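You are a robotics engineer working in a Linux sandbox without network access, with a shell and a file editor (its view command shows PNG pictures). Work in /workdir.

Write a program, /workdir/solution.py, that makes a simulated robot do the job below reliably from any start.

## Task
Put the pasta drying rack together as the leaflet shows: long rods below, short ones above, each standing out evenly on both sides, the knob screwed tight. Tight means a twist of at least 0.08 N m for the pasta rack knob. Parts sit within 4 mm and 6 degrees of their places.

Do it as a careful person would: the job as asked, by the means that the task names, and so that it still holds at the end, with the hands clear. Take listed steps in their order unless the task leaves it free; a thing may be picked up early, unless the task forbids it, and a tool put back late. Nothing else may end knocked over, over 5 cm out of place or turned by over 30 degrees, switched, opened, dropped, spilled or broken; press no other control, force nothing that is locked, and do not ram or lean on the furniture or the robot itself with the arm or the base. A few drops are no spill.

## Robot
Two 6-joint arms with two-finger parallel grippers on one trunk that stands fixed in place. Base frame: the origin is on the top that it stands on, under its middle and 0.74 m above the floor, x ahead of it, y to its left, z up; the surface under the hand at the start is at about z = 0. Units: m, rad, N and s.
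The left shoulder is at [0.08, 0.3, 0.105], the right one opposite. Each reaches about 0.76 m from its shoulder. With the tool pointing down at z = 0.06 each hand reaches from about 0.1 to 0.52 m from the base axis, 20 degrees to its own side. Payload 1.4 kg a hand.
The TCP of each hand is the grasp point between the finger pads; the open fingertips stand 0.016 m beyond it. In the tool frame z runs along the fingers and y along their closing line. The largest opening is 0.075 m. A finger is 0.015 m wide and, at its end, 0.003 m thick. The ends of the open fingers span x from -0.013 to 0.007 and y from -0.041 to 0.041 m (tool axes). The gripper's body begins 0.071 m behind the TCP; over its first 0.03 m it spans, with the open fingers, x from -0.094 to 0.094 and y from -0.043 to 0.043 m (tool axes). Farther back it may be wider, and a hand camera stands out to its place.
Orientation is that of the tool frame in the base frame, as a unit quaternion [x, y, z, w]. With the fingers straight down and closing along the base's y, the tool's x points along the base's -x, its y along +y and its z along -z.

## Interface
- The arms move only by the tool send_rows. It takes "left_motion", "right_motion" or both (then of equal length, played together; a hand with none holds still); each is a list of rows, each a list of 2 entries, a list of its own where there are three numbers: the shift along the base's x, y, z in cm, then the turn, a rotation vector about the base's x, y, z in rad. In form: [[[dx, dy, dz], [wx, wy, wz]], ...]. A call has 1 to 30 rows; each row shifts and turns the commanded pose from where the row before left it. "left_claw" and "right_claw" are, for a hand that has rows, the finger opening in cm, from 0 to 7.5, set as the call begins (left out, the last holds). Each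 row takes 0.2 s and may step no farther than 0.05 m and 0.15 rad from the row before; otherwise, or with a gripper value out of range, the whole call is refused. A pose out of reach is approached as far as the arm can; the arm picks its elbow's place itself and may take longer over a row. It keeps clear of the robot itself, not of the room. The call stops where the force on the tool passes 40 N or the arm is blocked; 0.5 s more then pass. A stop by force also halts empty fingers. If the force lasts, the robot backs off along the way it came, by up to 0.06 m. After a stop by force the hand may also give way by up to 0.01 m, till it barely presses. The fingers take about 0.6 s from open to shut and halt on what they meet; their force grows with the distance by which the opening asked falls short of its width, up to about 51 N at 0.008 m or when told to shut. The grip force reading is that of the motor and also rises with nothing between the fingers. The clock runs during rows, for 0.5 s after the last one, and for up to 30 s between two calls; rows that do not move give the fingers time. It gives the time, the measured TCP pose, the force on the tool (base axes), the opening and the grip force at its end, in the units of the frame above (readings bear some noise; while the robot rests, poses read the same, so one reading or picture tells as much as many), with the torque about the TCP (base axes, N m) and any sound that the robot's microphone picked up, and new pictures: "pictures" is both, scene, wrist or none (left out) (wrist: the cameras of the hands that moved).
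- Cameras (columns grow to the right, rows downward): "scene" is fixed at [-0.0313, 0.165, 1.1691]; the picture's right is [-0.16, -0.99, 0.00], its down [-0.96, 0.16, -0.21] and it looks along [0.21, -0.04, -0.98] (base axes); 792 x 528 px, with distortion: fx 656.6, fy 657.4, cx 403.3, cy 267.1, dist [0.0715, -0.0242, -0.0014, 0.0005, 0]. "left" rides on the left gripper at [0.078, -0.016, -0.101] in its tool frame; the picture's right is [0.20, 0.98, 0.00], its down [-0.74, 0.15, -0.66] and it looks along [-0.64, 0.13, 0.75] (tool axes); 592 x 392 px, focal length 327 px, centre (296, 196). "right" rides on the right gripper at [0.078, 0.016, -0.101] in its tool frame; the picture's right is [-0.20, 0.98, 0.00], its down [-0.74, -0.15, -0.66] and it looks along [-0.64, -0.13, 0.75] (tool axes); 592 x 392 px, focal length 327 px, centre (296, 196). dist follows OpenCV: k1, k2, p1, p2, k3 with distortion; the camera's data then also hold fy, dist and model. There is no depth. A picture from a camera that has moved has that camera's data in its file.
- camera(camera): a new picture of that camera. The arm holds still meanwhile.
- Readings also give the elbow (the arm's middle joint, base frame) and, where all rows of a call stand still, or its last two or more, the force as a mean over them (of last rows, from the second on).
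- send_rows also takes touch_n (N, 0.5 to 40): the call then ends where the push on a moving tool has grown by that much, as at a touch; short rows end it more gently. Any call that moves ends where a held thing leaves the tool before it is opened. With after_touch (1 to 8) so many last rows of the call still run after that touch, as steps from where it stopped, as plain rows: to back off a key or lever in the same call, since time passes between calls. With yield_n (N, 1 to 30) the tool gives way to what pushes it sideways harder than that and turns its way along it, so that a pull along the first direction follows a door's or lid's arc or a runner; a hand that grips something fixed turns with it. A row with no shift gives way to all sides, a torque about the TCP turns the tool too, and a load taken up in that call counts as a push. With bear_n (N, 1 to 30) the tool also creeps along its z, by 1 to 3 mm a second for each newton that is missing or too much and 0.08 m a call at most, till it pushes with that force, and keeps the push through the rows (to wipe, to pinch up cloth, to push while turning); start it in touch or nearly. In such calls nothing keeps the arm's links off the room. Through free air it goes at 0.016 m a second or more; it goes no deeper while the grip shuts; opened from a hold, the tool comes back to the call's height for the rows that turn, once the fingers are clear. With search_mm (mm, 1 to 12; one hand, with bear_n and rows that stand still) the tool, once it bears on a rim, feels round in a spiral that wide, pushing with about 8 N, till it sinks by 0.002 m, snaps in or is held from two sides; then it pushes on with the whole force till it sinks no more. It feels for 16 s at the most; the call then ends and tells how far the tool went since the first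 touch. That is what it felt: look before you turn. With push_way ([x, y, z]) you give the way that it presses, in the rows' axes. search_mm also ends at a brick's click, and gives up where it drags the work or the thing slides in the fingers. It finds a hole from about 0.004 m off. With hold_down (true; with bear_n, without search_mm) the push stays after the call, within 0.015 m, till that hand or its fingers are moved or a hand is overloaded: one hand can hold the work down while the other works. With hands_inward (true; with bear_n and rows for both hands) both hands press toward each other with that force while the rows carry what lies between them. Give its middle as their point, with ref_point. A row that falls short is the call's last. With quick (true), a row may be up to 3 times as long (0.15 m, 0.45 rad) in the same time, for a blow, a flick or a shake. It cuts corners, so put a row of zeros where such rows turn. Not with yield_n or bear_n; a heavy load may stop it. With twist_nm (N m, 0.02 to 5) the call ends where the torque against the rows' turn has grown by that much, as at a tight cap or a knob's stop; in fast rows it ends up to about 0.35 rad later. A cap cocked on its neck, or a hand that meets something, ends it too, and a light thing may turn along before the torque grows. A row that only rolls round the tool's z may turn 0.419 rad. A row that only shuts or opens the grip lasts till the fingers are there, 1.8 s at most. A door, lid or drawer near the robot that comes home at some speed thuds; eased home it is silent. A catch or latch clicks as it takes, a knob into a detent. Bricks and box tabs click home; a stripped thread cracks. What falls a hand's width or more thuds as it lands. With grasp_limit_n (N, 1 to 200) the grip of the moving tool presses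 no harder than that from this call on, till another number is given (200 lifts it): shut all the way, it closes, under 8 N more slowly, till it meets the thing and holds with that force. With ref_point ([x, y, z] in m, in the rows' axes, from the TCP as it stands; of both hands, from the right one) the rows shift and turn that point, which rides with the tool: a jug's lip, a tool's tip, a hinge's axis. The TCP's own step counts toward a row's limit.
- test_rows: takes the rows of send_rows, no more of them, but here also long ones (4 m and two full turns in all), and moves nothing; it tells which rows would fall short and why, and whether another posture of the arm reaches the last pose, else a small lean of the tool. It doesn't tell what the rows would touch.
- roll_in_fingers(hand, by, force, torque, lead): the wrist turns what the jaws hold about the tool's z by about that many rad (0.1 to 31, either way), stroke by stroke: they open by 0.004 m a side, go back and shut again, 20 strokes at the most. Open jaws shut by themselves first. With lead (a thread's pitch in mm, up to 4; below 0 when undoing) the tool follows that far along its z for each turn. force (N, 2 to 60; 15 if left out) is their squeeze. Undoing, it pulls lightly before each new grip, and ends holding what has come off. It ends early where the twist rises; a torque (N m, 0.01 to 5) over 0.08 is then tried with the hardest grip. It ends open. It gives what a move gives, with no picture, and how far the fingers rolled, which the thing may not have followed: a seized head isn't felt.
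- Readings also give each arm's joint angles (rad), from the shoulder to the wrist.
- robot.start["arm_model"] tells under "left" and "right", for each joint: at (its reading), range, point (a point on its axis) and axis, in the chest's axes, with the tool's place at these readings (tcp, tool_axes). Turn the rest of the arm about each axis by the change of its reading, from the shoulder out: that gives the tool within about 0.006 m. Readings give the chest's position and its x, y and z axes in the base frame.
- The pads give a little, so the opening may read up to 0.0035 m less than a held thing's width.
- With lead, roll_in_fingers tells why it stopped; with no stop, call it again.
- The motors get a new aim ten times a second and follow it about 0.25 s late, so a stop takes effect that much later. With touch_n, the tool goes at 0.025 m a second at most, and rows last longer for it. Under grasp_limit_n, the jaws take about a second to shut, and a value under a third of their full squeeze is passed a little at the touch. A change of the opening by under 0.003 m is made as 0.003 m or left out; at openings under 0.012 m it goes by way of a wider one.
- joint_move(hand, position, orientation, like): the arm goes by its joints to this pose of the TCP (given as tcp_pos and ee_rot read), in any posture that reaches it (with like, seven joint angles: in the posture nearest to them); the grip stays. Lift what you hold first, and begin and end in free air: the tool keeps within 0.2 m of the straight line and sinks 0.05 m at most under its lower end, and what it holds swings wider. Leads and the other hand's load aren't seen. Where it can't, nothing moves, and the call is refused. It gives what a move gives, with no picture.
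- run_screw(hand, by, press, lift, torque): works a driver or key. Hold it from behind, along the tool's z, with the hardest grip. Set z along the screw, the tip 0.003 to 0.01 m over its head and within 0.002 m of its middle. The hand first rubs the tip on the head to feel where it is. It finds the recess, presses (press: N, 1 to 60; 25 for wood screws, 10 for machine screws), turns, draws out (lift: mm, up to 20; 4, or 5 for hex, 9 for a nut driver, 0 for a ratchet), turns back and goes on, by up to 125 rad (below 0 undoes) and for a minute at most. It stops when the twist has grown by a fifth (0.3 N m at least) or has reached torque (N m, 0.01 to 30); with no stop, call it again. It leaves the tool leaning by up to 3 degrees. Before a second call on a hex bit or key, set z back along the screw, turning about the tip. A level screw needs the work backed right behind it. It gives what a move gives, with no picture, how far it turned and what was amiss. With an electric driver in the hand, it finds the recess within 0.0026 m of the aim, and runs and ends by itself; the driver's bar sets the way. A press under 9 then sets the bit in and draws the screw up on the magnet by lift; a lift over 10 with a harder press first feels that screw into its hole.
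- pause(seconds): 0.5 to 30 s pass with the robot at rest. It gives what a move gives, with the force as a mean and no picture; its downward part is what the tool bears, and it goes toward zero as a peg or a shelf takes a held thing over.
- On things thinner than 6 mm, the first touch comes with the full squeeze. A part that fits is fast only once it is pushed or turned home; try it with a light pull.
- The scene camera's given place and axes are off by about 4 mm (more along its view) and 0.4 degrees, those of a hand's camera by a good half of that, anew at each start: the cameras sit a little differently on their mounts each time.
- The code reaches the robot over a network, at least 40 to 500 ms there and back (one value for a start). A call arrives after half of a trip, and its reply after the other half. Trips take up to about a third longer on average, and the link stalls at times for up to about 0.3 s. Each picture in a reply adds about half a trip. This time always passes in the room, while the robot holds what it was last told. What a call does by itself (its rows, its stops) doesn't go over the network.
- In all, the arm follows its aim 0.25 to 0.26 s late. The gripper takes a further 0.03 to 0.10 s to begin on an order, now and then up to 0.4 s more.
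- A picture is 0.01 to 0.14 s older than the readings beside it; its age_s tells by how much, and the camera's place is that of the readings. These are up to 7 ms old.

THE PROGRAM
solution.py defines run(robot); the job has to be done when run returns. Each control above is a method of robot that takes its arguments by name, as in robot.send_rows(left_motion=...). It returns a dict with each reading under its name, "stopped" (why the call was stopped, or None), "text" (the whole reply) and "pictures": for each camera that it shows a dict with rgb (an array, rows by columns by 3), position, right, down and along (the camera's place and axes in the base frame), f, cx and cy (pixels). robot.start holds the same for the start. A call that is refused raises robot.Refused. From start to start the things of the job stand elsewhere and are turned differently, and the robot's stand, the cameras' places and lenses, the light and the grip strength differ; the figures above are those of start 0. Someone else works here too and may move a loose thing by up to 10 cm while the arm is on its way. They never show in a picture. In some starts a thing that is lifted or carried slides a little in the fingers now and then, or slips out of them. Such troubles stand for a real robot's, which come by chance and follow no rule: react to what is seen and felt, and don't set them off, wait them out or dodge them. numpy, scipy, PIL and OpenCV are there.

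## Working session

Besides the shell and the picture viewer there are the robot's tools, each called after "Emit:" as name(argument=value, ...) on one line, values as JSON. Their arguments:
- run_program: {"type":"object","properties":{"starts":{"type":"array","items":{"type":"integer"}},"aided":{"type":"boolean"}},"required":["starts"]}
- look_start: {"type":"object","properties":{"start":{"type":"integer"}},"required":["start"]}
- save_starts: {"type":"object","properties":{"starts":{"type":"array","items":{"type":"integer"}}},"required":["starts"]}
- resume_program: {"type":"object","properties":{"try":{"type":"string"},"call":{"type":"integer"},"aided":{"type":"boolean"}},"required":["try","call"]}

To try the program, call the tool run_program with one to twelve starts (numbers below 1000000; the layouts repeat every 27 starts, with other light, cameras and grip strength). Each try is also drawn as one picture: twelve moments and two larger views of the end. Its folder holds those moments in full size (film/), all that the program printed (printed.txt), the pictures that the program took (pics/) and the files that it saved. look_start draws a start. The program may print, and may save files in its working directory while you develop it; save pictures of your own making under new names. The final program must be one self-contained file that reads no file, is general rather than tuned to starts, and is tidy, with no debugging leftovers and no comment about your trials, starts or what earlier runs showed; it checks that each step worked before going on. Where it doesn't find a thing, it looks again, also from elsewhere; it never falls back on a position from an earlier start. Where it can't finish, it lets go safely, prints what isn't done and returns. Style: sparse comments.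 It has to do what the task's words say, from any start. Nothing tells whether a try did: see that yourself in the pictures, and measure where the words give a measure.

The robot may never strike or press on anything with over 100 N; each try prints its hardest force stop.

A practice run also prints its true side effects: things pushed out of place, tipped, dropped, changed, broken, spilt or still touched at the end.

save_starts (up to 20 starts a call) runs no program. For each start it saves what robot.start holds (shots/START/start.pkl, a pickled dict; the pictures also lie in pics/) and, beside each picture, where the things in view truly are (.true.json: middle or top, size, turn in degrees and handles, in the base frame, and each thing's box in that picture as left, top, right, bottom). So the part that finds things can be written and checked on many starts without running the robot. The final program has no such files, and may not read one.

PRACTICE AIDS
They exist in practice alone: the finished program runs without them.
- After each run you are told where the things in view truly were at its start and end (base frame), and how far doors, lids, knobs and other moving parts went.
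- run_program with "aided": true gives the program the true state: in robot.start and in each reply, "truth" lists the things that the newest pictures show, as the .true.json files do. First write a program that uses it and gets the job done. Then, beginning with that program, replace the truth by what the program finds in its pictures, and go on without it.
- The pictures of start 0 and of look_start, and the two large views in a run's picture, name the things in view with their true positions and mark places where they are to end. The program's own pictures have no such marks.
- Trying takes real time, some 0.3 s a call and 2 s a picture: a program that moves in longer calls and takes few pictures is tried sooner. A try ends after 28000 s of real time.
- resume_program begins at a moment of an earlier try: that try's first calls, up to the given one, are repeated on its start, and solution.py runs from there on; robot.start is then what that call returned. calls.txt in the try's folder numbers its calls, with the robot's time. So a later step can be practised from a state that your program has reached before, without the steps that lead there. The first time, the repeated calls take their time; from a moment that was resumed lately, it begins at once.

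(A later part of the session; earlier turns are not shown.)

```bash
cd /workdir; cat dev/src/f_cell.py dev/src/h_hands.py
```

```text
# ---------------------------------------------------------------- both arms among the things on the table

PARKS = np.array([[swung, *fold, 0, 0] for fold in ((-0.6, 1.65, 1.25), (-0.45, 1.25, 1.3), (-0.15, 0.65, 1.3))
                  for swung in (0, 0.5, 1, 1.5)])
Guess = namedtuple('Guess', 'merit matches worst surprise jolted slides state')


class Cell:
    """Finds ways and viewpoints for the arms and keeps the belief in step with the pictures."""

    def __init__(self, robot):
        self.robot, self.belief, self.dice = robot, Belief(), np.random.default_rng(0)
        self.arms = [Arm(self, name) for name in ('left', 'right')]
        self.scene_camera = Thing(self.belief, 'scene')
        self.scene_camera.put(camera_pose(robot.start['pictures']['scene']), spread([4, 4, 8], 0.4))
        picture = robot.start['pictures']['left']
        self.lens, self.picture_size = (picture['f'], np.array([picture['cx'], picture['cy']])), np.shape(picture['rgb'])[:2]
        self.things, self.rack, self.at_hand = [], [], None
        self.bounds = np.array([[-0.25, -0.45, 0.06], [0.44, 0.43, 1]])

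    def add(self, name, shape):
        self.things.append(Thing(self.belief, name, shape))
        return self.things[-1]

    def other(self, arm):
        return self.arms[arm is self.arms[0]]

    def stranger(self, arm):
        """The other arm's balls, widened by the distance that the robot keeps between its arms."""
        other = self.other(arm)
        return other.balls(load=other.load()) + [0, 0, 0, 0.016]

    def obstacles(self, *without, rack_move=np.eye(4)):
        without = [*without, *(arm.held for arm in self.arms)]
        return {thing: rack_move @ thing.pose if thing in self.rack else thing.pose
                for thing in self.things if thing.known and thing not in without}

    def clearance(self, arm, q, obstacles, opening=None, load=None, touch=None, strangers=NO_BALLS):
        """The least gap of each posture. Given things that the load may touch, it and the fingers may come near to all."""
        balls = arm.balls(q, opening, arm.load() if load is None else load)
        moving = np.delete(balls, [ARM_END - 2, ARM_END - 1], -2)
        centres, radii = moving[..., :3], moving[..., 3]
        index = np.arange(radii.shape[-1])
        carried = index >= ARM_END - 2
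        close, outer = ((index < FINGER_END) | carried) & (touch is not None), (index < HAND_END) | carried
        gaps = centres[..., 2] - radii + close * (0.004 + carried)
        for thing, T in obstacles.items():
            apart = thing.shape.distance(carry(inverse(T), centres)) - radii
            gaps = np.minimum(gaps, apart + carried * (thing in (touch or ())))
        gaps *= np.where(close, 4, 1)
        room = np.minimum(centres - self.bounds[0], self.bounds[1] - centres).min(-1) - radii + 0.025
        own = ball_gaps(moving[..., outer, :], balls[..., WRIST_END + 1:ARM_END, :]).min(-1) - 0.012
        return np.minimum(np.min([gaps, room, ball_gaps(moving, np.vstack([BODY, strangers])) - 0.01], (0, -1)), own)

    def ease(self, arm, T, obstacles, load=None, **how):
        """Near 1 where the hand can take pose T with room to spare; below 0 where it cannot."""
        ease = arm.room(T)
        able = ease > 0
        if able.any():
            load = load[able] if np.ndim(load) > 2 else load
            ease[able] = np.minimum(ease[able], self.clearance(arm, arm.posture(T[able]), obstacles, load=load, **how) / 0.03 - 0.1)
        return np.tanh(ease)

    def route(self, arm, goal):
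        """Postures that lead to the goal, from trees grown at both ends; None if there is no way."""
        start, load = arm.joints, arm.load() + np.outer(norm(arm.load()[:, :3], axis=1), [0, 0, 0, 0.04])
        how = dict(obstacles=self.obstacles(), load=load, strangers=self.stranger(arm))
        ends, caution = np.array([start, goal]), 1
        tight = self.clearance(arm, ends, **how) - 0.002
        if tight[1] < -0.008:
            return None

        def between(a, b):
            return np.linspace(a, b, int(norm(b - a) / 0.035) + 2)

        def free(postures):
            need = np.minimum(0.018 + 0.017 * caution ** 2, (tight + 0.06 * caution * norm(postures[:, None] - ends, axis=2)).min(1))
            return (self.clearance(arm, postures, **how) > need) & (joint_room(postures) > min(0, *joint_room(ends) - 0.01))

        def grow(branch, target):
            """The branch led on toward the target, and some way along what stops it."""
            ahead = between(branch[-1], target)
            branch = np.vstack([branch, ahead[1:np.cumprod(free(ahead)).sum()]])
            for _ in range(min(int(norm(target - branch[-1]) / 0.035), 12)):
                steps = unit(unit(target - branch[-1]) + self.dice.normal(size=(50, 6)) * np.linspace(0.1, 1.5, 50)[:, None])
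                branch = np.vstack([branch, (branch[-1] + 0.035 * steps)[free(branch[-1] + 0.035 * steps)][:1]])
            return branch

        if free(between(start, goal)).all():
            return between(start, goal)
        trees = [ends[:1]], [ends[1:]]
        for i in range(300):
            mine, theirs, caution = trees[i % 2], trees[1 - i % 2], 0.98 * caution
            blend = self.dice.dirichlet([1, 1, 1]) @ [start, goal, np.r_[ends[i % 2, 0], -0.4, 1.2, 1, ends[i % 2, 4:]]]
            target = np.clip(blend + self.dice.normal(0, min(0.1 + i / 60, 0.8), 6), JOINT_LOW + 0.15, JOINT_HIGH - 0.15)
            target[2] = np.clip(target[2], 0.6, 2.7)
            mine.append(grow(min(mine, key=lambda branch: norm(branch[-1] - target)), target))
            near = min(theirs, key=lambda branch: norm(branch[-1] - mine[-1][-1]))
            bridge = between(mine[-1][-1], near[-1])
            if free(bridge).all():
                path = np.vstack([mine[-1], bridge, near[::-1]])[::1 - 2 * (i % 2)]
                for _ in range(30):
                    j, k = np.sort(self.dice.integers(-5, len(path) + 5, 2)).clip(0, len(path) - 1)
                    if free(between(path[j], path[k])).all():
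                        path = np.vstack([path[:j], between(path[j], path[k]), path[k:]])
                return path
        return None

    def travel(self, arm, goal, opening=None):
        """Drives the arm to the goal, slowly where it is tight, if there is a way; tells whether there was."""
        for _ in range(3):
            path = self.route(arm, goal)
            if path is None:
                break
            gaps = minimum_filter1d(self.clearance(arm, path, self.obstacles()), 7)
            with suppress(Shortfall):
                arm.drive(path, 0.3 + 0.7 * ramp(gaps, 0.012, 0.045), opening)
                arm.learn(arm.links(goal)[6])
                return True
        return False

    def move(self, arm, goal, opening=None):
        other, balls = self.other(arm), arm.balls(goal, load=arm.load())
        self.make_room(other, balls)
        if not self.travel(arm, goal, opening):
            if not other.busy:
                self.park(other, balls)
            if other.busy or not self.travel(arm, goal, opening):
                raise Setback(f'no free way for the {arm.name} arm')

    def make_room(self, arm, balls):
        if not arm.busy and ball_gaps(arm.balls()[:ARM_END - 3], balls).min() < 0.05:
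            self.park(arm, balls)

    def park(self, arm, balls=NO_BALLS):
        postures = PARKS * [arm.side, 1, 1, 1, 1, 1]
        gaps = self.clearance(arm, postures, self.obstacles(), strangers=np.vstack([self.stranger(arm), self.other(arm).claim, balls]))
        if not any(self.travel(arm, goal) for goal in postures[np.argsort(-np.minimum(gaps, 0.045), kind='stable')[:4]]):
            raise Setback(f'the {arm.name} arm cannot get out of the way')

    def reserve(self, arm, poses):
        """Keeps the other arm away from where this one is going to work."""
        arm.claim = np.vstack(arm.balls(arm.posture(np.array(poses)), OPEN, arm.load()))
        self.make_room(self.other(arm), arm.claim)

    def picture(self, arm=None):
        """A view from an arm's camera or from the scene camera."""
        camera = arm.camera if arm else self.scene_camera
        picture = self.robot.camera(camera=camera.name)['pictures'][camera.name]
        if arm:
            arm.take_reading(joints_for(arm.side, camera_pose(picture) @ inverse(camera_mount(arm.side))))
        return View(picture, camera, self.arms)

    def in_sight(self, arm, cameras, points):
        """For each camera pose, the share of the points that it would show."""
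        hand = [pixels(camera_mount(arm.side), solid, *self.lens)[0] for solid in gripper_solids(OPEN)]
        free = shrink(paint(np.ones(self.picture_size, np.float32), hand), 25)
        shown = sample(free, pixels(cameras, points, *self.lens)[0]) > 0.9
        eyes = cameras[:, None, :3, 3]
        for thing in self.things:
            for drum in thing.shape.drums * thing.known:
                back = inverse(thing.pose)
                own = thing.shape.distance(carry(back, points)) < 0.005
                shown &= own | ~hits_drum(carry(back, eyes), carry(back, points), drum, 0.003)
        for ball in self.other(arm).balls():
            t = np.sum((ball[:3] - eyes) * (points - eyes), -1) / np.sum((points - eyes) ** 2, -1)
            shown &= norm(eyes + (points - eyes) * t.clip(0, 1)[..., None] - ball[:3], axis=-1) > ball[3]
        return shown.mean(1)

    def viewpoint(self, arm, points, distance, dislike):
        """A posture from which the arm's camera shows the points, and its cost."""
        n, middle, found, (f, centre) = 16000, points.mean(0), [], self.lens
        strangers = np.vstack([self.stranger(arm), self.other(arm).claim])
        for slack in (0, 0.3, 0.6, 1, 1, 1):
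            wide = 105 + 125 * slack
            rays = unit(np.c_[self.dice.uniform((-wide, 45 - centre[1]), (wide, 0), (n, 2)) / f, np.ones(n)])
            R = Rotation.from_quat(self.dice.normal(size=(n, 4))).as_matrix()
            far = self.dice.uniform(distance[0], distance[1] + 0.2 * slack, (n, 1))
            cameras = frame(R, middle - (R @ rays[..., None])[..., 0] * far)
            tools = cameras @ inverse(arm.camera.seen_from(arm))
            ease = self.ease(arm, tools, self.obstacles(), opening=OPEN, strangers=strangers)
            found.append([values[ease > 0.45 - 0.15 * slack] for values in (cameras, tools, ease)])
            cameras, tools, ease = map(np.concatenate, zip(*found))
            if len(tools) > 20:
                break
        if not len(tools):
            return None, np.inf
        q, sight = arm.posture(tools), cameras[:, :3, 3] - middle
        strain = 0.5 * (1 - ease) + 0.2 * norm(q - arm.joints, axis=1) + ramp(abs(q[:, 0]), 1.1, 1.7) + ramp(tools[:, 2, 2], 0.1, 0.6)
        cost = 4 * (1 - self.in_sight(arm, cameras, points)) + 3 * norm(sight, axis=1) + strain + dislike(unit(sight), q)
        return q[cost.argmin()], cost.min()

    def look_at(self, points, distance, dislike, arm=None):
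        """Takes the given arm, or the better of the free ones, to where it sees the points."""
        arms, blocked = [arm] if arm else [free for free in self.arms if not free.busy], None
        for _ in range(4):
            offers = [(*self.viewpoint(a, points, distance, dislike), a) for a in arms]
            q, _, arm = min(offers, key=lambda offer: offer[1] + 3 * (offer[2] is blocked))
            try:
                if q is not None:
                    self.move(arm, q, opening=OPEN)
                    return self.picture(arm)
            except Setback:
                blocked = arm
        raise Setback('no place to look from')

    def look_round(self, points, axis, slant, sights, distance=(0.13, 0.38)):
        """Looks at a slant to the axis, from a side that the list of sights does not hold yet, and adds it."""
        def dislike(sight, _):
            alike = [(unit(np.cross(sight, axis)) @ unit(np.cross(old, axis))) ** 2 + 0.3 * sight @ old for old in sights]
            return 2.5 * abs(sight @ axis - slant) + 2.5 * sum(alike) / max(len(sights), 1)

        view = self.look_at(points, distance, dislike)
        sights.append(unit(view.pose[:3, 3] - points.mean(0)))
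        return view

    def jolt(self, thing):
        """Allows for the thing having slid in the fingers, or having been pushed a little."""
        if thing.parent in self.arms:
            thing.parent.doubt_hold(5, 10)
        else:
            thing = self.rack[0] if thing in self.rack else thing
            thing.loosen(level_doubt(thing.pose, thing.shape, [8, 8, 0], [0, 0, 5]))

    def track(self, view, *things, possible=lambda: True):
        """Fits the things to the view; gives the matches of those that it really shows."""
        before, known = self.belief.state, [thing for thing in self.things if thing.known]
        view.pose = view.camera.pose
        things = [thing for thing in things if np.sum(contour(view, thing, known)[3] == OUTLINE) > 8]
        rods = [thing for thing in things if isinstance(thing.shape, Rod)]

        def attempt(rough=False, jolted=None, slides=()):
            self.belief.state = before
            if jolted:
                self.jolt(jolted)
            for rod, by in slides:
                rod.displace(slide(Z, by))
                rod.loosen(spread([0, 0, 2 + min(abs(by) / MM / 2, 10)], 0))
            matches, surprise = fit(view, things, known, rough)
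            merit = 9 * possible() + sum(match.share() + 0.4 * (match.thing in rods) * match.ends() for match in matches)
            merit -= surprise / 200 + 0.15 * bool(jolted) + sum(0.05 if rod is self.at_hand else 0.3 for rod, _ in slides)
            return Guess(merit, dict(zip(things, matches)), min(matches, key=lambda match: match.share(OUTLINE)),
                         surprise, jolted, slides, self.belief.state)

        def adopt(*guesses):
            guess = max(guesses, key=lambda guess: guess.merit)
            self.belief.state = guess.state
            view.pose = view.camera.pose
            return guess

        while things:
            best = adopt(attempt(True), attempt())
            if best.worst.share() < 0.7 or best.surprise > 30:
                best = adopt(best, attempt(True, best.worst.thing))
            for rod in rods:
                if rod in things and best.matches[rod].ends() < (0.8 if rod is self.at_hand else 0.5):
                    by = scan_axis(view, rod, known) + (self.belief.x - before[0])[rod.slot][2]
                    if rod is self.at_hand or abs(by) > 0.006:
                        moved = attempt(False, best.jolted, [*best.slides, (rod, by)])
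                        best = adopt(best, moved) if moved.matches[rod].ends() > 0.65 else adopt(best)
            if best.worst.share(OUTLINE) > 0.5 and best.surprise < 60:
                return best.matches
            things.remove(best.worst.thing)
        self.belief.state = before
        view.pose = view.camera.pose
        return {}


# ---------------------------------------------------------------- handling the parts

Plan = namedtuple('Plan', 'score arm hold symmetry way')
NO_PLAN = Plan(0, None, None, None, None)
RUN_UP, LIFT = 0.055, 0.06


def lowering(T):
    return slide(Z, np.array([LIFT, 0.002])) @ T


def picking(T, obstacles):
    return [(T, 0, obstacles), (T, RUN_UP, obstacles), (lowering(T)[0], 0, obstacles)]


class Planner(Bench):
    """Chooses arms and holds, and what to move first where none will do."""

    def reach(self, arm, shape, holds, stages, touch=None):
        """For each hold, the ease of its worst stage under the best of the shape's symmetries, and that symmetry.

        A stage is a pose of the part, how far the hand stands back from it, and the obstacles; it grips at the first.
        With things that it may touch, the part counts as a load.
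        """
        G = shape.symmetries[:, None] @ holds
        hands = np.array([T @ G @ slide(Z, -back) for T, back, _ in stages])
        load = place_balls(inverse(G), NO_BALLS if touch is None else shape.balls)
        how = dict(touch=touch or (), strangers=place_balls(shift(shoulder(-arm.side)), ARM_COLUMN))
        ease = arm.room(hands).min(0)
        for i, opening in [*enumerate([shape.jaws[0]] * len(stages)), (0, shape.width)]:
            able = ease > 0
            ease[able] = np.minimum(ease[able], self.ease(arm, hands[i][able], stages[i][2], load[able], opening=opening, **how))
        return ease.max(0), shape.symmetries[ease.argmax(0)]

    def access(self, shape, T, obstacles):
        """How easily a part could be picked up at T."""
        return max(self.reach(arm, shape, shape.holds, picking(T, obstacles))[0].max() for arm in self.arms)

    def plan_carry(self, thing, T, ways, rack_move=np.eye(4), rough=False):
        """The best way to pick the thing up at T and lead it along one of the ways."""
        shape, obstacles, plans = thing.shape, self.obstacles(thing, rack_move=rack_move), [NO_PLAN]
        worth = (1 - shape.costs) * np.where(shape.firm, 1, 0.5 * rough)
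        holds, worth = shape.holds[worth > 0], worth[worth > 0]
        for arm in self.arms:
            pick, first = self.reach(arm, shape, holds, picking(T, obstacles))
            able = np.flatnonzero(pick > 0)
            for way in ways if len(able) else ():
                stages = [(rack_move @ W, 0, obstacles) for W in way] + [(rack_move @ way[-1], 0.02, obstacles)]
                lead, last = self.reach(arm, shape, holds[able], stages, self.rack)
                scores = np.minimum(1.3 * pick[able], lead) * worth[able]
                i = scores.argmax()
                plans.append(Plan(scores[i], arm, holds[able[i]], first[able[i]], way @ last[i]))
        return max(plans, key=lambda plan: plan.score)

    def plan_guide(self, thing, way, whole_rack=False):
        """The best way to take hold of a part and guide it along a way."""
        shape, plans = thing.shape, [NO_PLAN]
        stages = [(T, 0, self.obstacles(thing, rack_move=T @ inverse(way[0]) if whole_rack else np.eye(4)))
                  for T in way[np.linspace(0, len(way) - 1, 5).astype(int)]]
        stages.append((way[sum(gap(way, thing.pose)).argmin()], RUN_UP, stages[0][2]))
        for arm in self.arms:
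            ease, first = self.reach(arm, shape, shape.holds, stages)
            scores = ease * (1 - shape.costs) * shape.firm
            i = scores.argmax()
            plans.append(Plan(scores[i], arm, shape.holds[i], first[i], way @ first[i]))
        return max(plans, key=lambda plan: plan.score)

    def elbow_room(self, balls, *without):
        """The least gap from the balls to the robot's fixed parts and to the things."""
        fixed = np.vstack([BODY] + [arm.balls()[ARM_END - 2:] for arm in self.arms])
        gaps = [thing.shape.distance(carry(inverse(T), balls[..., :3])) - balls[..., 3] for thing, T in self.obstacles(*without).items()]
        return np.min(gaps + [ball_gaps(balls, fixed)], (0, -1))

    def rack_fits(self, T):
        """Whether a whole rack could turn on the spot with its foot at T."""
        sweep = np.c_[lathe([(LONG / 2, 0.085), (LONG / 2, 0.125)], 32), np.full(64, ROD_RADIUS)]
        return self.elbow_room(place_balls(T, sweep), *self.rack) > 0.015

    def rack_moves(self):
        """Shifts and turns of the rack on the table, the smaller ones mostly first."""
        steps = lattice(np.arange(-3, 5) * 0.03, np.arange(-3, 4) * 0.03, np.arange(-3, 4) * 25 * DEG)
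        ends = shift(steps * [1, 1, 0]) @ self.foot.pose @ turn(Z, steps[:, 2])
        rim = np.c_[ring(FOOT_RADIUS - 0.01, 0.015, 40), np.full(40, 0.01)]
        gaps = [self.elbow_room(place_balls(shift(steps * [s, s, 0]) @ self.foot.pose, rim), *self.rack) for s in (0, 0.3, 0.6, 1)]
        free = (np.min(gaps, 0) > np.minimum(gaps[0] - 0.001, 0.015)) & self.rack_fits(ends)
        efforts = (12 * norm(steps[:, :2], axis=1) + 0.5 * abs(steps[:, 2])) * self.dice.uniform(1, 2.5, len(steps))
        return [ends[i] @ inverse(self.foot.pose) for i in np.argsort(efforts) if free[i] and efforts[i]]

    def free_spots(self, thing, count):
        shape, n = thing.shape, 3000
        spots = (shift(self.dice.uniform((0.1, -0.4, 0), (0.55, 0.4, 0), (n, 3))) @ turn(Z, self.dice.uniform(0, 2 * np.pi, n))
                 @ self.dice.choice(shape.restings, n))
        return spots[self.elbow_room(place_balls(spots, shape.balls), thing) > 0.03][:count]

    def plan_change(self, thing, ways, least):
        """A move of the rack, or else of the thing, after which a carry would score over least: handle and plan."""
        handle, moves, spots = self.rack[:2][-1], [np.eye(4), *self.rack_moves()], [thing.pose, *self.free_spots(thing, 300)]

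        @cache
        def drag(i):
            end = moves[i] @ handle.pose
            if handle is self.foot:  # the fingertips have play in the socket
                way = (end - handle.pose)[:3, 3]
                end = shift(way * 0.012 / max(norm(way), 0.03)) @ end @ turn(Z, spin_of(moves[i])[2].clip(-15 * DEG, 15 * DEG))
            return self.plan_guide(handle, line(handle.pose, end), True)

        @cache
        def relay(j):
            return self.plan_carry(thing, thing.pose, [lowering(spots[j])], rough=True)

        def options():
            yield from ((i, 0) for i in range(1, len(moves))[:130])
            within_reach = list(itertools.islice((j for j in range(1, len(spots)) if relay(j).score > 0.03), 40))
            yield from ((0, j) for j in within_reach if handle is not self.foot or self.rack_fits(self.foot.pose))
            yield from zip(range(1, len(moves)), within_reach * 4)

        best = least, None, NO_PLAN
        for tried, (i, j) in enumerate(options()):
            score = self.plan_carry(thing, spots[j], ways, moves[i]).score
            if score > best[0] and j:
                score = min(score, 3 * relay(j).score)
            if score > best[0] and i:
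                score = min(score, 3 * drag(i).score)
            if score > best[0]:
                best = (score, handle, drag(i)) if i else (score, thing, relay(j))
            if best[1] and best[0] > max(0.55 - tried / 400, 0.3):
                break
        return best[1:]


class Hands(Planner):
    """Taking hold of parts, showing them to the cameras and letting them go."""

    def take(self, thing, plan, jaws=None):
        arm, (wide, tight) = plan.arm, jaws or thing.shape.jaws
        thing.displace(plan.symmetry)
        for rider in self.things:
            if rider.parent is thing:
                rider.local = inverse(plan.symmetry) @ rider.local

        def hand(back):
            return thing.pose @ plan.hold @ slide(Z, -back)

        self.reserve(arm, [hand(0), hand(RUN_UP), *(plan.way @ plan.hold if thing in self.rack else lowering(hand(0)))])
        self.move(arm, arm.posture(hand(RUN_UP)), opening=OPEN)
        for back, opening in ((0.028, OPEN), (0, wide)):
            view = self.picture(arm)
            if thing not in (self.track_rack(view) if thing in self.rack else self.track(view, thing)):
                raise Setback(f'the {thing.name} is not where it was seen')
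            arm.busy = True
            if not back:
                arm.set_jaws(opening)
            arm.glide(hand(back), 0.3)
            if back:
                arm.settle(hand(back), 0.0015, arm.pose[:3, 2])
        arm.set_jaws(tight)
        if not tight and abs(arm.opening - thing.shape.width) > 0.005:
            raise Setback(f'the hand missed the {thing.name}')

    def grasp(self, thing, plan):
        self.take(thing, plan)
        thing.attach(plan.arm, spread(0.5 if thing in self.rack else 1.5, 1.5))
        plan.arm.held = thing

    def lift(self, thing, plan):
        """Lifts the thing, but sets it back if it hangs by the very fingertips."""
        self.grasp(thing, plan)
        arm, spot = plan.arm, thing.pose
        arm.glide(slide(Z, LIFT) @ arm.pose, 0.4)
        self.check_hold(arm)
        if thing.shape.spare_bite(arm.hold) < -0.0015 * self.set_back.count(thing):
            self.set_back.append(thing)
            arm.glide(shift(carry(spot - thing.pose, arm.hold[2, 3] * EZ)) @ arm.pose, 0.25)
            self.release(arm)
            self.lose(thing, spot)
            raise Setback(f'the {thing.name} was not held deep enough')

    def check_hold(self, arm):
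        """Sees how the thing sits in the fingers, also with the other hand's camera where the own one is not enough."""
        thing, sights = arm.held, []
        arm.doubt_hold(1.5, 4)
        view, points = self.picture(arm), thing.shape.balls[:, :3]
        while not (self.track(view, thing) and max(thing.doubt_from(arm, end).max() for end in points[[0, -1]]) < 0.005):
            if len(sights) == 3:
                raise Setback(f'it is not clear how the {thing.name} sits in the fingers')
            arm.doubt_hold(2 * len(sights), 8 * len(sights))
            view = self.look_round(carry(thing.pose, points), thing.pose[:3, 2], 0, sights + [arm.pose[:3, 2]], (0.2, 0.55))
            sights.append(unit(view.pose[:3, 3] - arm.pose[:3, 3]))

    def release(self, arm, onto=None):
        """Opens the hand and draws it back the freest way."""
        thing, arm.held = arm.held, None
        if thing:
            thing.attach(onto, spread(2, 2))
        in_socket = self.foot.shape.distance(carry(inverse(self.foot.pose) @ arm.pose, 0.012 * EZ)) == 0
        arm.set_jaws(0 if in_socket else min(arm.opening + 0.028, OPEN))
        leans = np.array([0, 20, -20, 40, -40, 60, -60][:1 if in_socket else 7]) * DEG
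        hands = arm.pose @ shift(np.array([0.015, 0.03, 0.045])[:, None, None] * -turn(Y, leans)[:, :3, 2])
        ease = np.minimum.accumulate(self.ease(arm, hands, self.obstacles(), touch=(), strangers=self.other(arm).balls()))
        merit = ease - 0.2 * abs(leans) + [[0], [0.3], [0.6]] - 9 * (np.minimum.accumulate(arm.room(hands)) < -0.3)
        arm.busy, arm.claim = False, NO_BALLS
        if merit.max() > -5:
            arm.glide(np.concatenate(hands)[merit.argmax()], 0.4)

    def lay_down(self, arm, spot):
        thing = arm.held
        self.reserve(arm, arm.holding(lowering(spot)))
        self.move(arm, arm.posture(arm.holding(lowering(spot)[0])))
        self.track(self.picture(arm), thing)
        arm.glide(arm.holding(slide(Z, -0.002) @ spot), 0.3)
        self.release(arm)
        self.unsure.add(thing)

    def guide(self, thing, plan, press=0, jaws=None):
        """Takes hold of a part, moves it as the plan's way does and lets go."""
        change, arm = inverse(plan.way[0]) @ plan.way, plan.arm
        self.take(thing, plan, jaws)
        arm.follow(thing.pose @ change @ inverse(thing.seen_from(arm)), 0.3, press=press)
        if thing is self.rack[:2][-1] and not press:
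            end = thing.pose @ change[-1] @ self.foot.seen_from(thing)
            self.foot.put(shift(end[:3, 3] * [1, 1, 0]) @ turn(Z, bearing(end[:3, 0])), spread([6, 6, 0.2], [0.05, 0.05, 6]))
            self.unsure.add(self.foot)
        else:
            thing.displace(change[-1])
        self.release(arm)

    def rescue(self, rod):
        """Nips a rod that cannot be picked up, one finger leaning on the table, and drags it to where it can."""
        shape, ends = rod.shape, shift(lathe([(0.12, 0), (0.06, 0)], 10)) @ rod.pose
        ways = [slide(Z, 0.007) @ line(rod.pose, T) for T in ends if self.access(shape, T, self.obstacles(rod)) > 0.15]
        ways = [way for way in ways if self.elbow_room(place_balls(way[2:], shape.balls), rod).min() > 0]
        offers = [(self.plan_guide(rod, way @ roll), roll) for way in ways for roll in turn(Z, np.array([0, 5, 10]) * DEG)]
        plan, roll = max(offers, key=lambda offer: offer[0].score, default=(NO_PLAN, None))
        if not plan.score:
            raise Setback(f'no hand can get at the {rod.name}')
        rod.displace(roll)
        self.guide(rod, plan, jaws=(shape.width + 0.008, shape.width - 0.003))
        self.lose(rod, rod.pose)

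    def keep_knob_in_reach(self):
        """Stands the knob elsewhere if the finished rack could bar the way to it."""
        knob = self.knob

        def access(T):
            return self.access(knob.shape, T, {**self.obstacles(knob, *self.rods), Crown: self.foot.pose})

        if knob not in self.rack and access(knob.pose) < 0.05:
            self.at_hand = knob
            self.locate(knob)
            spots = (T for T in self.free_spots(knob, 300) if T[2, 2] > 0.9 and access(T) > 0.65)
            plan = self.plan_carry(knob, knob.pose, [lowering(T) for T in itertools.islice(spots, 25)])
            if plan.score > 0.1:
                self.lift(knob, plan)
                self.lay_down(plan.arm, plan.way[-1])

    def fetch(self, thing, base, ways):
        """Lifts the thing in a hold that can lead it along one of the ways on the base; gives the arm and that way."""
        for changes_left in range(4, -1, -1):
            self.locate(self.foot)
            self.locate(thing)
            plan = self.plan_carry(thing, thing.pose, base.pose @ ways)
            score = plan.score * (base is not self.foot or self.rack_fits(self.foot.pose))
            if score > 0.13 + 0.03 * changes_left or not changes_left:
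                break
            handle, change = self.plan_change(thing, base.pose @ ways, 1.5 * score)
            if handle is thing:
                self.lift(thing, change)
                self.lay_down(change.arm, change.way[-1])
            elif handle:
                self.guide(handle, change)
            elif thing in self.rods and not plan.score:
                self.rescue(thing)
            else:
                break
        if not plan.score:
            raise Setback(f'no hand can bring the {thing.name} to its place')
        way = inverse(base.pose) @ plan.way
        self.lift(thing, plan)
        return plan.arm, way
```

```bash
cd /workdir; cat dev/src/i_job.py; grep -v " fit " runs/040_start134/log.txt | tail -70 | cut -c1-220
```

```text
# ---------------------------------------------------------------- the job

class Joint:
    """A held part that goes along its z (sense +1 or -1) into its place on a base; depth 0 is where they first meet."""

    def __init__(self, arm, base, mouth, sense, tip):
        self.arm, self.thing, self.base, self.mouth, self.sense, self.tip = arm, arm.held, base, mouth, sense, tip * EZ

    @property
    def onward(self):
        return self.sense * (self.base.pose @ self.mouth)[:3, 2]

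    def place(self, depth):
        return self.mouth @ slide(Z, self.sense * depth)

    def hand(self, depth, change=np.eye(4)):
        return self.arm.holding(self.base.pose @ self.place(depth) @ change)

    def progress(self):
        """How deep the part's tip is, and how far off the line."""
        off = carry(inverse(self.mouth) @ self.thing.seen_from(self.base), self.tip) - self.tip
        return self.sense * off[2], norm(off[:2])

    def tip_in_hand(self):
        return carry(self.thing.seen_from(self.arm), self.tip)

    def settle(self, depth, within):
        self.arm.settle(self.hand(depth), within, self.onward, self.tip_in_hand())


class Job(Hands):
    def glance(self, joint, view, **how):
        """Fits the held part and the rack to the view; tells whether both sides of the joint showed."""
        seen = self.track(view, joint.thing, *self.rack, **how)
        return joint.thing in seen and joint.base in seen

    def present(self, joint, stroke, slant, within):
        """Lines the held part up just short of its place, as seen from unlike sides."""
        arm, thing, sights, good = joint.arm, joint.thing, [], 0

        def doubt():
            return thing.doubt_from(joint.base, joint.tip)[:2].max()

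        def glance(view):
            return self.glance(joint, view, possible=lambda: joint.progress()[0] < 0.003)

        self.reserve(arm, joint.hand(np.linspace(-0.025, stroke, 6)))
        self.move(arm, arm.posture(joint.hand(-0.025)))
        arm.doubt_hold(1, 2)
        glance(self.picture(arm))
        while good < 2 or doubt() > within + 0.0002 * len(sights):
            if len(sights) == min(good + 3, 7):
                raise Setback(f'the {thing.name} cannot be seen at its place')
            mouth = carry(joint.base.pose @ joint.mouth, joint.tip)
            points = np.vstack([mouth - np.outer([0.004, 0.008, 0.015, 0.025, 0.04, 0.07], joint.onward),
                                mouth + lattice([-0.015, 0.015], [-0.015, 0.015], [-0.02, 0.02])[::2], mouth + on_axis(-0.04, 0.04)])
            if glance(self.look_round(points, -joint.onward, slant, sights)):
                good += 1
                joint.settle(-0.007, 0.002)
        glance(self.picture(self.other(arm)))
        glance(self.picture(arm))
        joint.settle(-0.004, within)

    def enter(self, joint, stroke, slant):
        """Lowers the held part until it has found its way in, feeling round where it catches."""
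        arm, round_trip = joint.arm, np.linspace(0, 4 * np.pi, 40)
        for _ in range(3):
            self.present(joint, stroke, slant, 0.0005)
            arm.glide(joint.hand(0.007), 0.08)
            for radius in (0.0015, 0.003, None):
                if joint.progress()[0] > 0.003:
                    joint.thing.loosen(spread(1, 1))
                    self.glance(joint, self.picture(self.other(arm)))
                    depth, off = joint.progress()
                    if depth > 0.003 and off < 0.003:
                        return
                if radius:
                    wiggle = shift(radius * np.c_[np.cos(round_trip), np.sin(round_trip), 0 * round_trip])
                    arm.follow(joint.hand(0.009, wiggle @ turn(Z, 10 * radius * np.sin(2.5 * round_trip))), 0.06)
                    arm.glide(joint.hand(0.009), 0.06)
            arm.glide(joint.hand(-0.025), 0.3)
        raise Setback(f'the {joint.thing.name} does not go in')

    def leave(self, joint, place, doubt):
        """Lets go of a part that is in its joint, and takes it to be near its place on the base."""
        self.rack.append(joint.thing)
        joint.arm.held = None
        self.foot.loosen(spread([1.5, 1.5, 0], [0, 0, 1.5]))
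        joint.thing.put(joint.base.pose @ place, doubt, joint.base)
        self.release(joint.arm)

    def measure(self, thing, points, axis, slant):
        """Looks at a part of the rack until its place along its own axis is sure. If the rack shows without it, it is loose."""
        sights, good, missing = [], 0, 0
        self.locate(self.foot)
        thing.loosen(spread([0, 0, 3], 0.5))
        while len(sights) < good + 4:
            view = self.look_round(carry(thing.pose, points), axis, slant, sights, (0.16, 0.5))
            seen = self.track_rack(view)
            if thing.parent in seen:
                good += thing in seen and seen[thing].ends() > 0.65
                missing += thing not in seen and rate([view], thing.shape, thing.pose) < 0.2
            if good > 3 or good > 1 and thing.doubt_from(thing.parent)[2] < 0.0007:
                return
        if missing > 2 and not good:
            self.rack.remove(thing)
            self.lose(thing)
        raise Setback(f'the {thing.name} does not show in its place')

    def fit_post(self):
        post, foot, seat = self.post, self.foot, slide(Z, FOOT_HEIGHT)
        self.at_hand = post
        if post not in self.rack:
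            arm, way = self.fetch(post, foot, seat @ slide(Z, np.array([[0.045, 0.02, 0]])))
            joint = Joint(arm, foot, way[-1] @ slide(Z, TENON_LENGTH), -1, -TENON_LENGTH)
            self.enter(joint, TENON_LENGTH, 0.5)
            try:
                arm.glide(joint.hand(TENON_LENGTH), 0.15, press=4)
                arm.glide(joint.hand(TENON_LENGTH), press=22)
            finally:
                self.leave(joint, way[-1], spread([0.3, 0.3, 0], 0.6))
        self.measure(post, lathe([(0.05, 0), (0.01, 0.06), (0.01, 0.15)], 6), EZ, 0.4)
        height = post.seen_from(foot)[2, 3] - FOOT_HEIGHT
        if height > 0.002:
            self.guide(post, self.plan_slide(post, -height), press=26)
            raise Setback(f'the post stood {height / MM:.0f} mm too high')

    def plan_slide(self, thing, by):
        plan = self.plan_guide(thing, thing.pose @ slide(Z, np.linspace(0, by, 20)))
        if not plan.score:
            raise Setback(f'no hand can get at the {thing.name}')
        return plan

    def hole(self, rod, level):
        """The middle of that hole in the rod's axes."""
        return carry(self.post.seen_from(rod), HOLES[level][:3, 3])

    def rod_at(self, level):
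        return next((rod for rod in self.rods if rod in self.rack and norm(self.hole(rod, level)[:2]) < 0.013), None)

    def fit_rod(self, level, within=0.003):
        """Sees to it that a rod stands out evenly from that hole; tells whether it needed no correction."""
        if not self.rod_at(level):
            self.thread_rod(level)
        rod = self.at_hand = self.rod_at(level)
        for count in range(4):
            self.measure(rod, on_axis(*np.array([-1.1, -1, -0.9, 0, 0.9, 1, 1.1]) * rod.shape.half), rod.pose[:3, 2], 0)
            if abs(self.hole(rod, level)[2]) < min(within + 0.0004 * count, 0.003):
                return not count
            self.correct_rod(rod, level)
        raise Setback(f'the {rod.name} does not get even')

    def correct_rod(self, rod, level, most=0.03):
        """Slides the rod toward its place, held straight in the hole so that it does not bind."""
        plan = self.plan_slide(rod, self.hole(rod, level)[2].clip(-most, most))
        self.grasp(rod, plan)
        self.rack.remove(rod)
        T, by, axis = rod.seen_from(self.post), self.hole(rod, level)[2], HOLES[level][:3, 2]
        place = frame(spin(swing(T[:3, 2], axis * (axis @ T[:3, 2]))) @ T[:3, :3], HOLES[level][:3, 3])
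        self.push_rod(Joint(plan.arm, self.post, place @ slide(Z, -by), np.sign(by), 0), min(abs(by), most))

    def mend_rods(self, count):
        """Sees to those of the lowest rods that have been pushed far off since they were fitted."""
        for level in range(count):
            if not self.rod_at(level) or abs(self.hole(self.rod_at(level), level)[2]) > 0.008:
                self.attempt(self.fit_rod, level)

    def even_rods(self):
        """Measures all rods again and corrects them, until a whole round needs no correction."""
        for within in (0.002, 0.0025, 0.003, 0.003, 0.003):
            if all([self.attempt(self.fit_rod, level, within) for level in range(len(HOLES))]):
                return
        raise Setback('the rods do not stay even')

    def thread_rod(self, level):
        self.mend_rods(level)
        self.keep_knob_in_reach()
        post, shape = self.post, self.rods[level].shape
        stroke = shape.half + POST_FLAT
        ways = HOLES[level] @ turn(X, np.array([[0], [np.pi]])) @ slide(Z, np.linspace(-stroke - 0.025, 0, 5))
        self.locate(self.foot)
        loose = [rod for rod in self.rods if rod.shape is shape and rod not in self.rack]
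        for rod in loose:
            self.locate(rod)
        rod = self.at_hand = max(loose, key=lambda rod: self.plan_carry(rod, rod.pose, post.pose @ ways).score + 20 * rod.pose[2, 3])
        arm, way = self.fetch(rod, post, ways)
        joint = Joint(arm, post, way[-1] @ slide(Z, -stroke), 1, shape.half)
        for _ in range(3):
            self.present(joint, stroke, 0.3, 0.0008)
            arm.glide(joint.hand(0.016), 0.08)
            if self.has_entered(joint):
                return self.push_rod(joint, stroke)
            arm.glide(joint.hand(-0.025), 0.2)
            self.jolt(post)
            if shape.spare_bite(arm.hold) < 0:
                break
        raise Setback(f'the {rod.name} does not go in')

    def push_rod(self, joint, depth):
        """Slides the held rod to that depth, aiming beyond it by what friction holds back, and lets go."""
        arm, aim, tip = joint.arm, depth, joint.tip_in_hand()
        try:
            if depth > 0.06:
                arm.glide(joint.hand(0.045), 0.1)
            for _ in range(4):
                arm.glide(joint.hand(aim), 0.2)
                self.foot.loosen(spread([1, 1, 0], [0, 0, 0.5]))
                self.glance(joint, self.picture(arm), possible=lambda: norm(joint.tip_in_hand() - tip) < 0.012)
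                short = depth - joint.progress()[0]
                if abs(short) < 0.0008:
                    break
                aim += np.clip(short, -0.003, 0.003)
        finally:
            self.leave(joint, joint.place(joint.progress()[0]), spread([0.4, 0.4, 0], 1))

    def has_entered(self, joint):
        """Whether the rod's tip is inside the post, rather than pushing it away."""
        view = self.picture(self.other(joint.arm))
        before, least = self.belief.state, max(joint.progress()[0] - 0.004, 0.008)
        self.foot.loosen(spread([5, 5, 1], 1.5))
        joint.thing.loosen(spread(1, 1))
        deep = self.post in self.track(view, *self.rack) and joint.progress()[0] > least
        in_line = joint.thing in self.track(view, joint.thing) and joint.progress()[1] < 0.006
        self.belief.state = before
        return deep and in_line

    def fit_knob(self):
        self.mend_rods(len(HOLES))
        knob = self.at_hand = self.knob
        if knob not in self.rack:
            self.start_knob()
        self.measure(knob, lathe([(0.016, z) for z in (-0.06, -0.02, 0, 0.03)], 4), EZ, 0.2)
        plans = [self.plan_guide(knob, knob.pose @ turn(Z, np.linspace(half, -half, 31) * DEG)) for half in (60, 52, 45, 38, 30, 20)]
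        plan = next((plan for plan in plans if plan.score > 0.2), plans[-1])
        if not plan.score:
            raise Setback('no hand can turn the knob')
        self.tighten(plan)

    def start_knob(self):
        """Sets the knob on the stud and turns it until the thread has taken it."""
        top = POST_LENGTH + STUD_LENGTH
        way = slide(Z, top - np.array([-0.025, THREAD_DEPTH, THREAD_DEPTH, THREAD_DEPTH])) @ turn(Z, np.array([0, 0, -30, -60]) * DEG)
        arm, way = self.fetch(self.knob, self.post, way[None])
        joint = Joint(arm, self.post, way[0] @ slide(Z, -0.025), -1, 0)
        self.enter(joint, THREAD_DEPTH, 0.1)
        try:
            hands = joint.hand(THREAD_DEPTH + 0.001, turn(Z, np.arange(0, -120, -3) * DEG))
            able = (self.ease(arm, hands, self.obstacles(), touch=self.rack) > 0.1) & (arm.room(hands @ slide(Z, -0.02)) > 0)
            hands = hands[:max(20, np.cumprod(able).sum())]
            self.reserve(arm, hands[::4])
            arm.follow(hands, 0.4, press=2)
        finally:
            self.leave(joint, slide(Z, top - THREAD_DEPTH), spread([0.3, 0.3, 0], 1))

    def tighten(self, plan):
        """Turns the knob stroke by stroke. It is tight once it drags the rack round, pressed on the table as that is."""
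        knob, arm = self.knob, plan.arm
        stroke = inverse(plan.way[len(plan.way) // 2]) @ plan.way @ plan.hold
        self.reserve(arm, plan.way[::3] @ plan.hold)
        self.park(self.other(arm), place_balls(self.foot.pose, np.array([[0, 0, z, LONG / 2] for z in (0.08, 0.16, 0.22)])))
        self.take(knob, plan)
        heading, to_go = turn(Z, bearing(knob.pose[:3, 0])), gap(stroke, stroke[-1])[1]
        begin, dragged = len(stroke) // 2, 0

        def hands():
            return shift(knob.pose[:3, 3]) @ heading @ stroke[begin:]

        for _ in range(int(9 * 2 * np.pi / to_go[0])):
            before = self.foot.pose
            arm.follow(hands(), 0.9, press=3)
            arm.set_jaws(0.05)
            self.foot.loosen(spread([1, 1, 0], [0, 0, 1]))
            knob.loosen(spread([0, 0, 0.3], 0))
            if len(self.track_rack(self.picture(arm))) < 2:
                raise Setback('the rack is not where it was seen')
            dragged = dragged + 1 if spin_of(inverse(before) @ self.foot.pose)[2] < -5 * DEG else 0
            if dragged > 1 and knob.seen_from(self.post)[2, 3] < POST_LENGTH + 0.003:
                return self.release(arm)
            begin = np.argmax(to_go < 42 * DEG) if dragged else 0  # a quarter turn of the post looks much like none
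            arm.follow(hands()[::-1], 1.2)
            arm.learn(hands()[0])
            arm.set_jaws(0)
        raise Setback('the knob does not get tight')

    def recover(self):
        """Frees the hands after a setback, and doubts what they were working on."""
        self.unsure |= {self.foot, self.at_hand} - {None, *self.rack[1:]}
        for arm in self.arms:
            thing, arm.held = arm.held, None
            if thing:
                arm.set_jaws(0)
                arm.held = thing
            if arm.lost_hold():
                self.lose(thing)
                arm.held, arm.busy, arm.claim = None, False, NO_BALLS
            elif thing:
                self.lay_aside(arm)
            elif arm.busy:
                self.release(arm)

    def lay_aside(self, arm):
        thing, obstacles = arm.held, self.obstacles()
        self.jolt(thing)
        self.track(self.picture(arm), thing)
        spots = np.concatenate(self.free_spots(thing, 200)[:, None] @ thing.shape.symmetries)
        ease = np.minimum(*(self.ease(arm, arm.holding(slide(Z, height) @ spots), obstacles, touch=()) for height in (LIFT, 0.008)))
        self.lay_down(arm, spots[ease.argmax()])

    def stand_clear(self):
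        for arm in self.arms:
            self.park(arm)

    def attempt(self, step, *arguments, tries=8):
        """Repeats the step until it works; gives its answer if it did at once."""
        for count in range(1, tries + 1):
            try:
                if count > 1 or any(arm.busy for arm in self.arms):
                    self.recover()
                return step(*arguments) and count == 1
            except (Setback, ValueError, cv2.error) as setback:
                if count == tries:
                    raise Defeat(setback) from setback
                print(f'{setback}; trying again')


def run(robot):
    job = Job(robot)
    steps = [('finding the parts', job.survey), ('the post', job.fit_post),
             *((f'rod {level + 1}', job.fit_rod, level) for level in range(len(HOLES))),
             ('the knob', job.fit_knob), ('the last check of the rods', job.even_rods)]
    try:
        while steps:
            job.attempt(*steps[0][1:])
            del steps[0]
    except Defeat as defeat:
        print(f"Not done ({defeat}): {', '.join(name for name, *_ in steps)}.")
    try:
        job.attempt(job.stand_clear)
    except Defeat as defeat:
        print(f'The hands are not clear: {defeat}.')
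[337 944s] measure done [  0.    0.5 189.6  27.  101.3  90.5] foot [378.8 150.1  -0.1   0.1  -0.  -52.8]
      TRUTH foot(377,153,15 y-53 t0) post(377,153,144 y127 t0) lrod(377,152,139 y37 t36) lrod(377,153,166 y-97 t54) lrod(376,152,112 y172 t18) lrod(377,153,85 y128 t36) srod(377,153,220 y172 t72) srod(377,152,193 y-53 t5
[337 944s] CHECKPOINT fit_rod5
[337 944s] lift short rod right 0.78 hold [ -2.6   0.  -95.4   0.   62.    0. ]
[352 980s] lift done [ -3.7   1.  -95.9   1.5  62.8   1.4] w 11.0
[352 980s] present short rod
[352 980s] park left
[356 995s] glance done True progress [-23.3   2.1] doubt [6.55 2.73 1.48]
[358 1001s] glance done True progress [-23.5   2.7] doubt [0.35 0.77 0.34]
[362 1012s] settle done progress [-6.   1.2] doubt [0.87 1.12 0.54]
[364 1018s] glance done True progress [-5.6  0.6] doubt [0.84 0.16 0.37]
[364 1018s] settle done progress [-5.6  0.6] doubt [0.84 0.16 0.37]
[365 1018s] glance done True progress [-5.5  0.8] doubt [0.83 0.14 0.32]
[366 1018s] glance done True progress [-4.5  1. ] doubt [0.48 0.29 0.25]
[368 1025s] settle done progress [-4.4  0.5] doubt [0.77 0.86 0.41]
[369 1029s] has_entered progress [16.9  0.1] doubt [0.81 0.96 0.43]
[370 1029s] has_entered done True
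[370 1029s] push_rod right 127.0
[373 1038s] glance done True progress [127.5   1.4] doubt [0.55 0.35 0.45]
[373 1038s] leave progress [127.5   1.4] doubt [0.55 0.35 0.45]
[373 1038s] release right
[375 1044s] measure short rod
[379 1054s] measure done [ -0.4  -0.9 216.6 -15.3 119.4 119. ] foot [378.8 150.9  -0.1   0.   -0.  -52.9]
      TRUTH foot(377,153,15 y-53 t0) post(377,153,144 y127 t0) lrod(377,152,139 y37 t36) lrod(377,153,166 y-98 t54) lrod(376,152,112 y172 t18) lrod(377,153,85 y128 t36) srod(376,153,247 y-143 t72) srod(377,153,220 y172 t
[379 1054s] CHECKPOINT fit_rod6
[379 1054s] study knob
[384 1073s] study done True [  83.4 -117.2   -0.     0.    -0.1    0.7]
[384 1073s] lift knob left 0.21 hold [ -0.7   0.   17.7   0.  137.    0. ]
[384 1073s] park right
[387 1107s] SETBACK the knob is not where it was seen @ start_knob/fetch/lift/grasp/take 
      TRUTH foot(377,153,15 y-53 t0) lrod(377,152,139 y37 t36) lrod(377,153,166 y-98 t54) lrod(376,152,112 y172 t18) lrod(377,153,85 y128 t36) srod(376,153,247 y-143 t72) srod(377,153,220 y172 t72) srod(377,152,193 y-53 
[387 1107s] recover 
[392 1125s] study knob
[396 1145s] study done True [  39.4 -154.3    0.     0.2   -0.1    0.5]
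[396 1145s] SETBACK no hand can bring the knob to its place @ run/attempt/attempt/fit_knob/start_knob/fetch 
      TRUTH foot(377,153,15 y-53 t0) lrod(377,152,139 y37 t36) lrod(377,153,166 y-98 t54) lrod(376,152,112 y172 t18) lrod(377,153,85 y128 t36) srod(376,153,247 y-143 t72) srod(377,153,220 y172 t72) srod(377,152,193 y-53 
[396 1145s] recover 
[402 1176s] study knob
[410 1216s] study done True [  39.6 -153.     0.     0.    -0.1    1.3]
[410 1216s] SETBACK no hand can bring the knob to its place @ run/attempt/attempt/fit_knob/start_knob/fetch 
      TRUTH foot(377,153,15 y-53 t0) lrod(377,152,139 y37 t36) lrod(377,153,166 y-98 t54) lrod(376,152,112 y172 t18) lrod(377,153,85 y128 t36) srod(376,153,247 y-143 t72) srod(377,153,220 y172 t72) srod(377,152,193 y-53 
[410 1216s] recover 
[415 1243s] study knob
[420 1262s] study done True [  38.7 -153.     0.    -0.    -0.1   -0.8]
[420 1262s] SETBACK no hand can bring the knob to its place @ run/attempt/attempt/fit_knob/start_knob/fetch 
      TRUTH foot(377,153,15 y-53 t0) lrod(377,152,139 y37 t36) lrod(377,153,166 y-98 t54) lrod(376,152,112 y172 t18) lrod(377,153,85 y128 t36) srod(376,153,247 y-143 t72) srod(377,153,220 y172 t72) srod(377,152,193 y-53 
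[420 1262s] recover 
[426 1293s] study knob
[436 1337s] study done True [  39.7 -152.8    0.    -0.    -0.2   -1.6]
[436 1337s] SETBACK no hand can bring the knob to its place @ run/attempt/attempt/fit_knob/start_knob/fetch 
      TRUTH foot(377,153,15 y-53 t0) lrod(377,152,139 y37 t36) lrod(377,153,166 y-98 t54) lrod(376,152,112 y172 t18) lrod(377,153,85 y128 t36) srod(376,153,247 y-143 t72) srod(377,153,220 y172 t72) srod(377,152,193 y-53 
[436 1337s] recover 
[440 1362s] study knob
[447 1386s] study done True [  39.5 -153.7   -0.    -0.1   -0.3   -3.4]
[447 1386s] SETBACK no hand can bring the knob to its place @ run/attempt/attempt/fit_knob/start_knob/fetch 
      TRUTH foot(377,153,15 y-53 t0) lrod(377,152,139 y37 t36) lrod(377,153,166 y-98 t54) lrod(376,152,112 y172 t18) lrod(377,153,85 y128 t36) srod(376,153,247 y-143 t72) srod(377,153,220 y172 t72) srod(377,152,193 y-53 
[447 1386s] recover 
[452 1416s] study knob
[454 1425s] park left
[459 1450s] study done True [  40.5 -153.4    0.     0.    -0.1   -1.5]
[459 1450s] SETBACK no hand can bring the knob to its place @ run/attempt/attempt/fit_knob/start_knob/fetch 
      TRUTH foot(377,153,15 y-53 t0) lrod(377,152,139 y37 t36) lrod(377,153,166 y-98 t54) lrod(376,152,112 y172 t18) lrod(377,153,85 y128 t36) srod(376,153,247 y-143 t72) srod(377,153,220 y172 t72) srod(377,152,193 y-53 
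[459 1450s] recover 
[463 1473s] study knob
[468 1492s] study done True [  38.6 -153.     0.     0.    -0.2   -1.5]
[468 1492s] SETBACK no hand can bring the knob to its place @ run/attempt/attempt/fit_knob/start_knob/fetch 
      TRUTH foot(377,153,15 y-53 t0) lrod(377,152,139 y37 t36) lrod(377,153,166 y-98 t54) lrod(376,152,112 y172 t18) lrod(377,153,85 y128 t36) srod(376,153,247 y-143 t72) srod(377,153,220 y172 t72) srod(377,152,193 y-53 
[468 1492s] park left
[469 1509s] park right
[470 1514s] CHECKPOINT stand_clear
```

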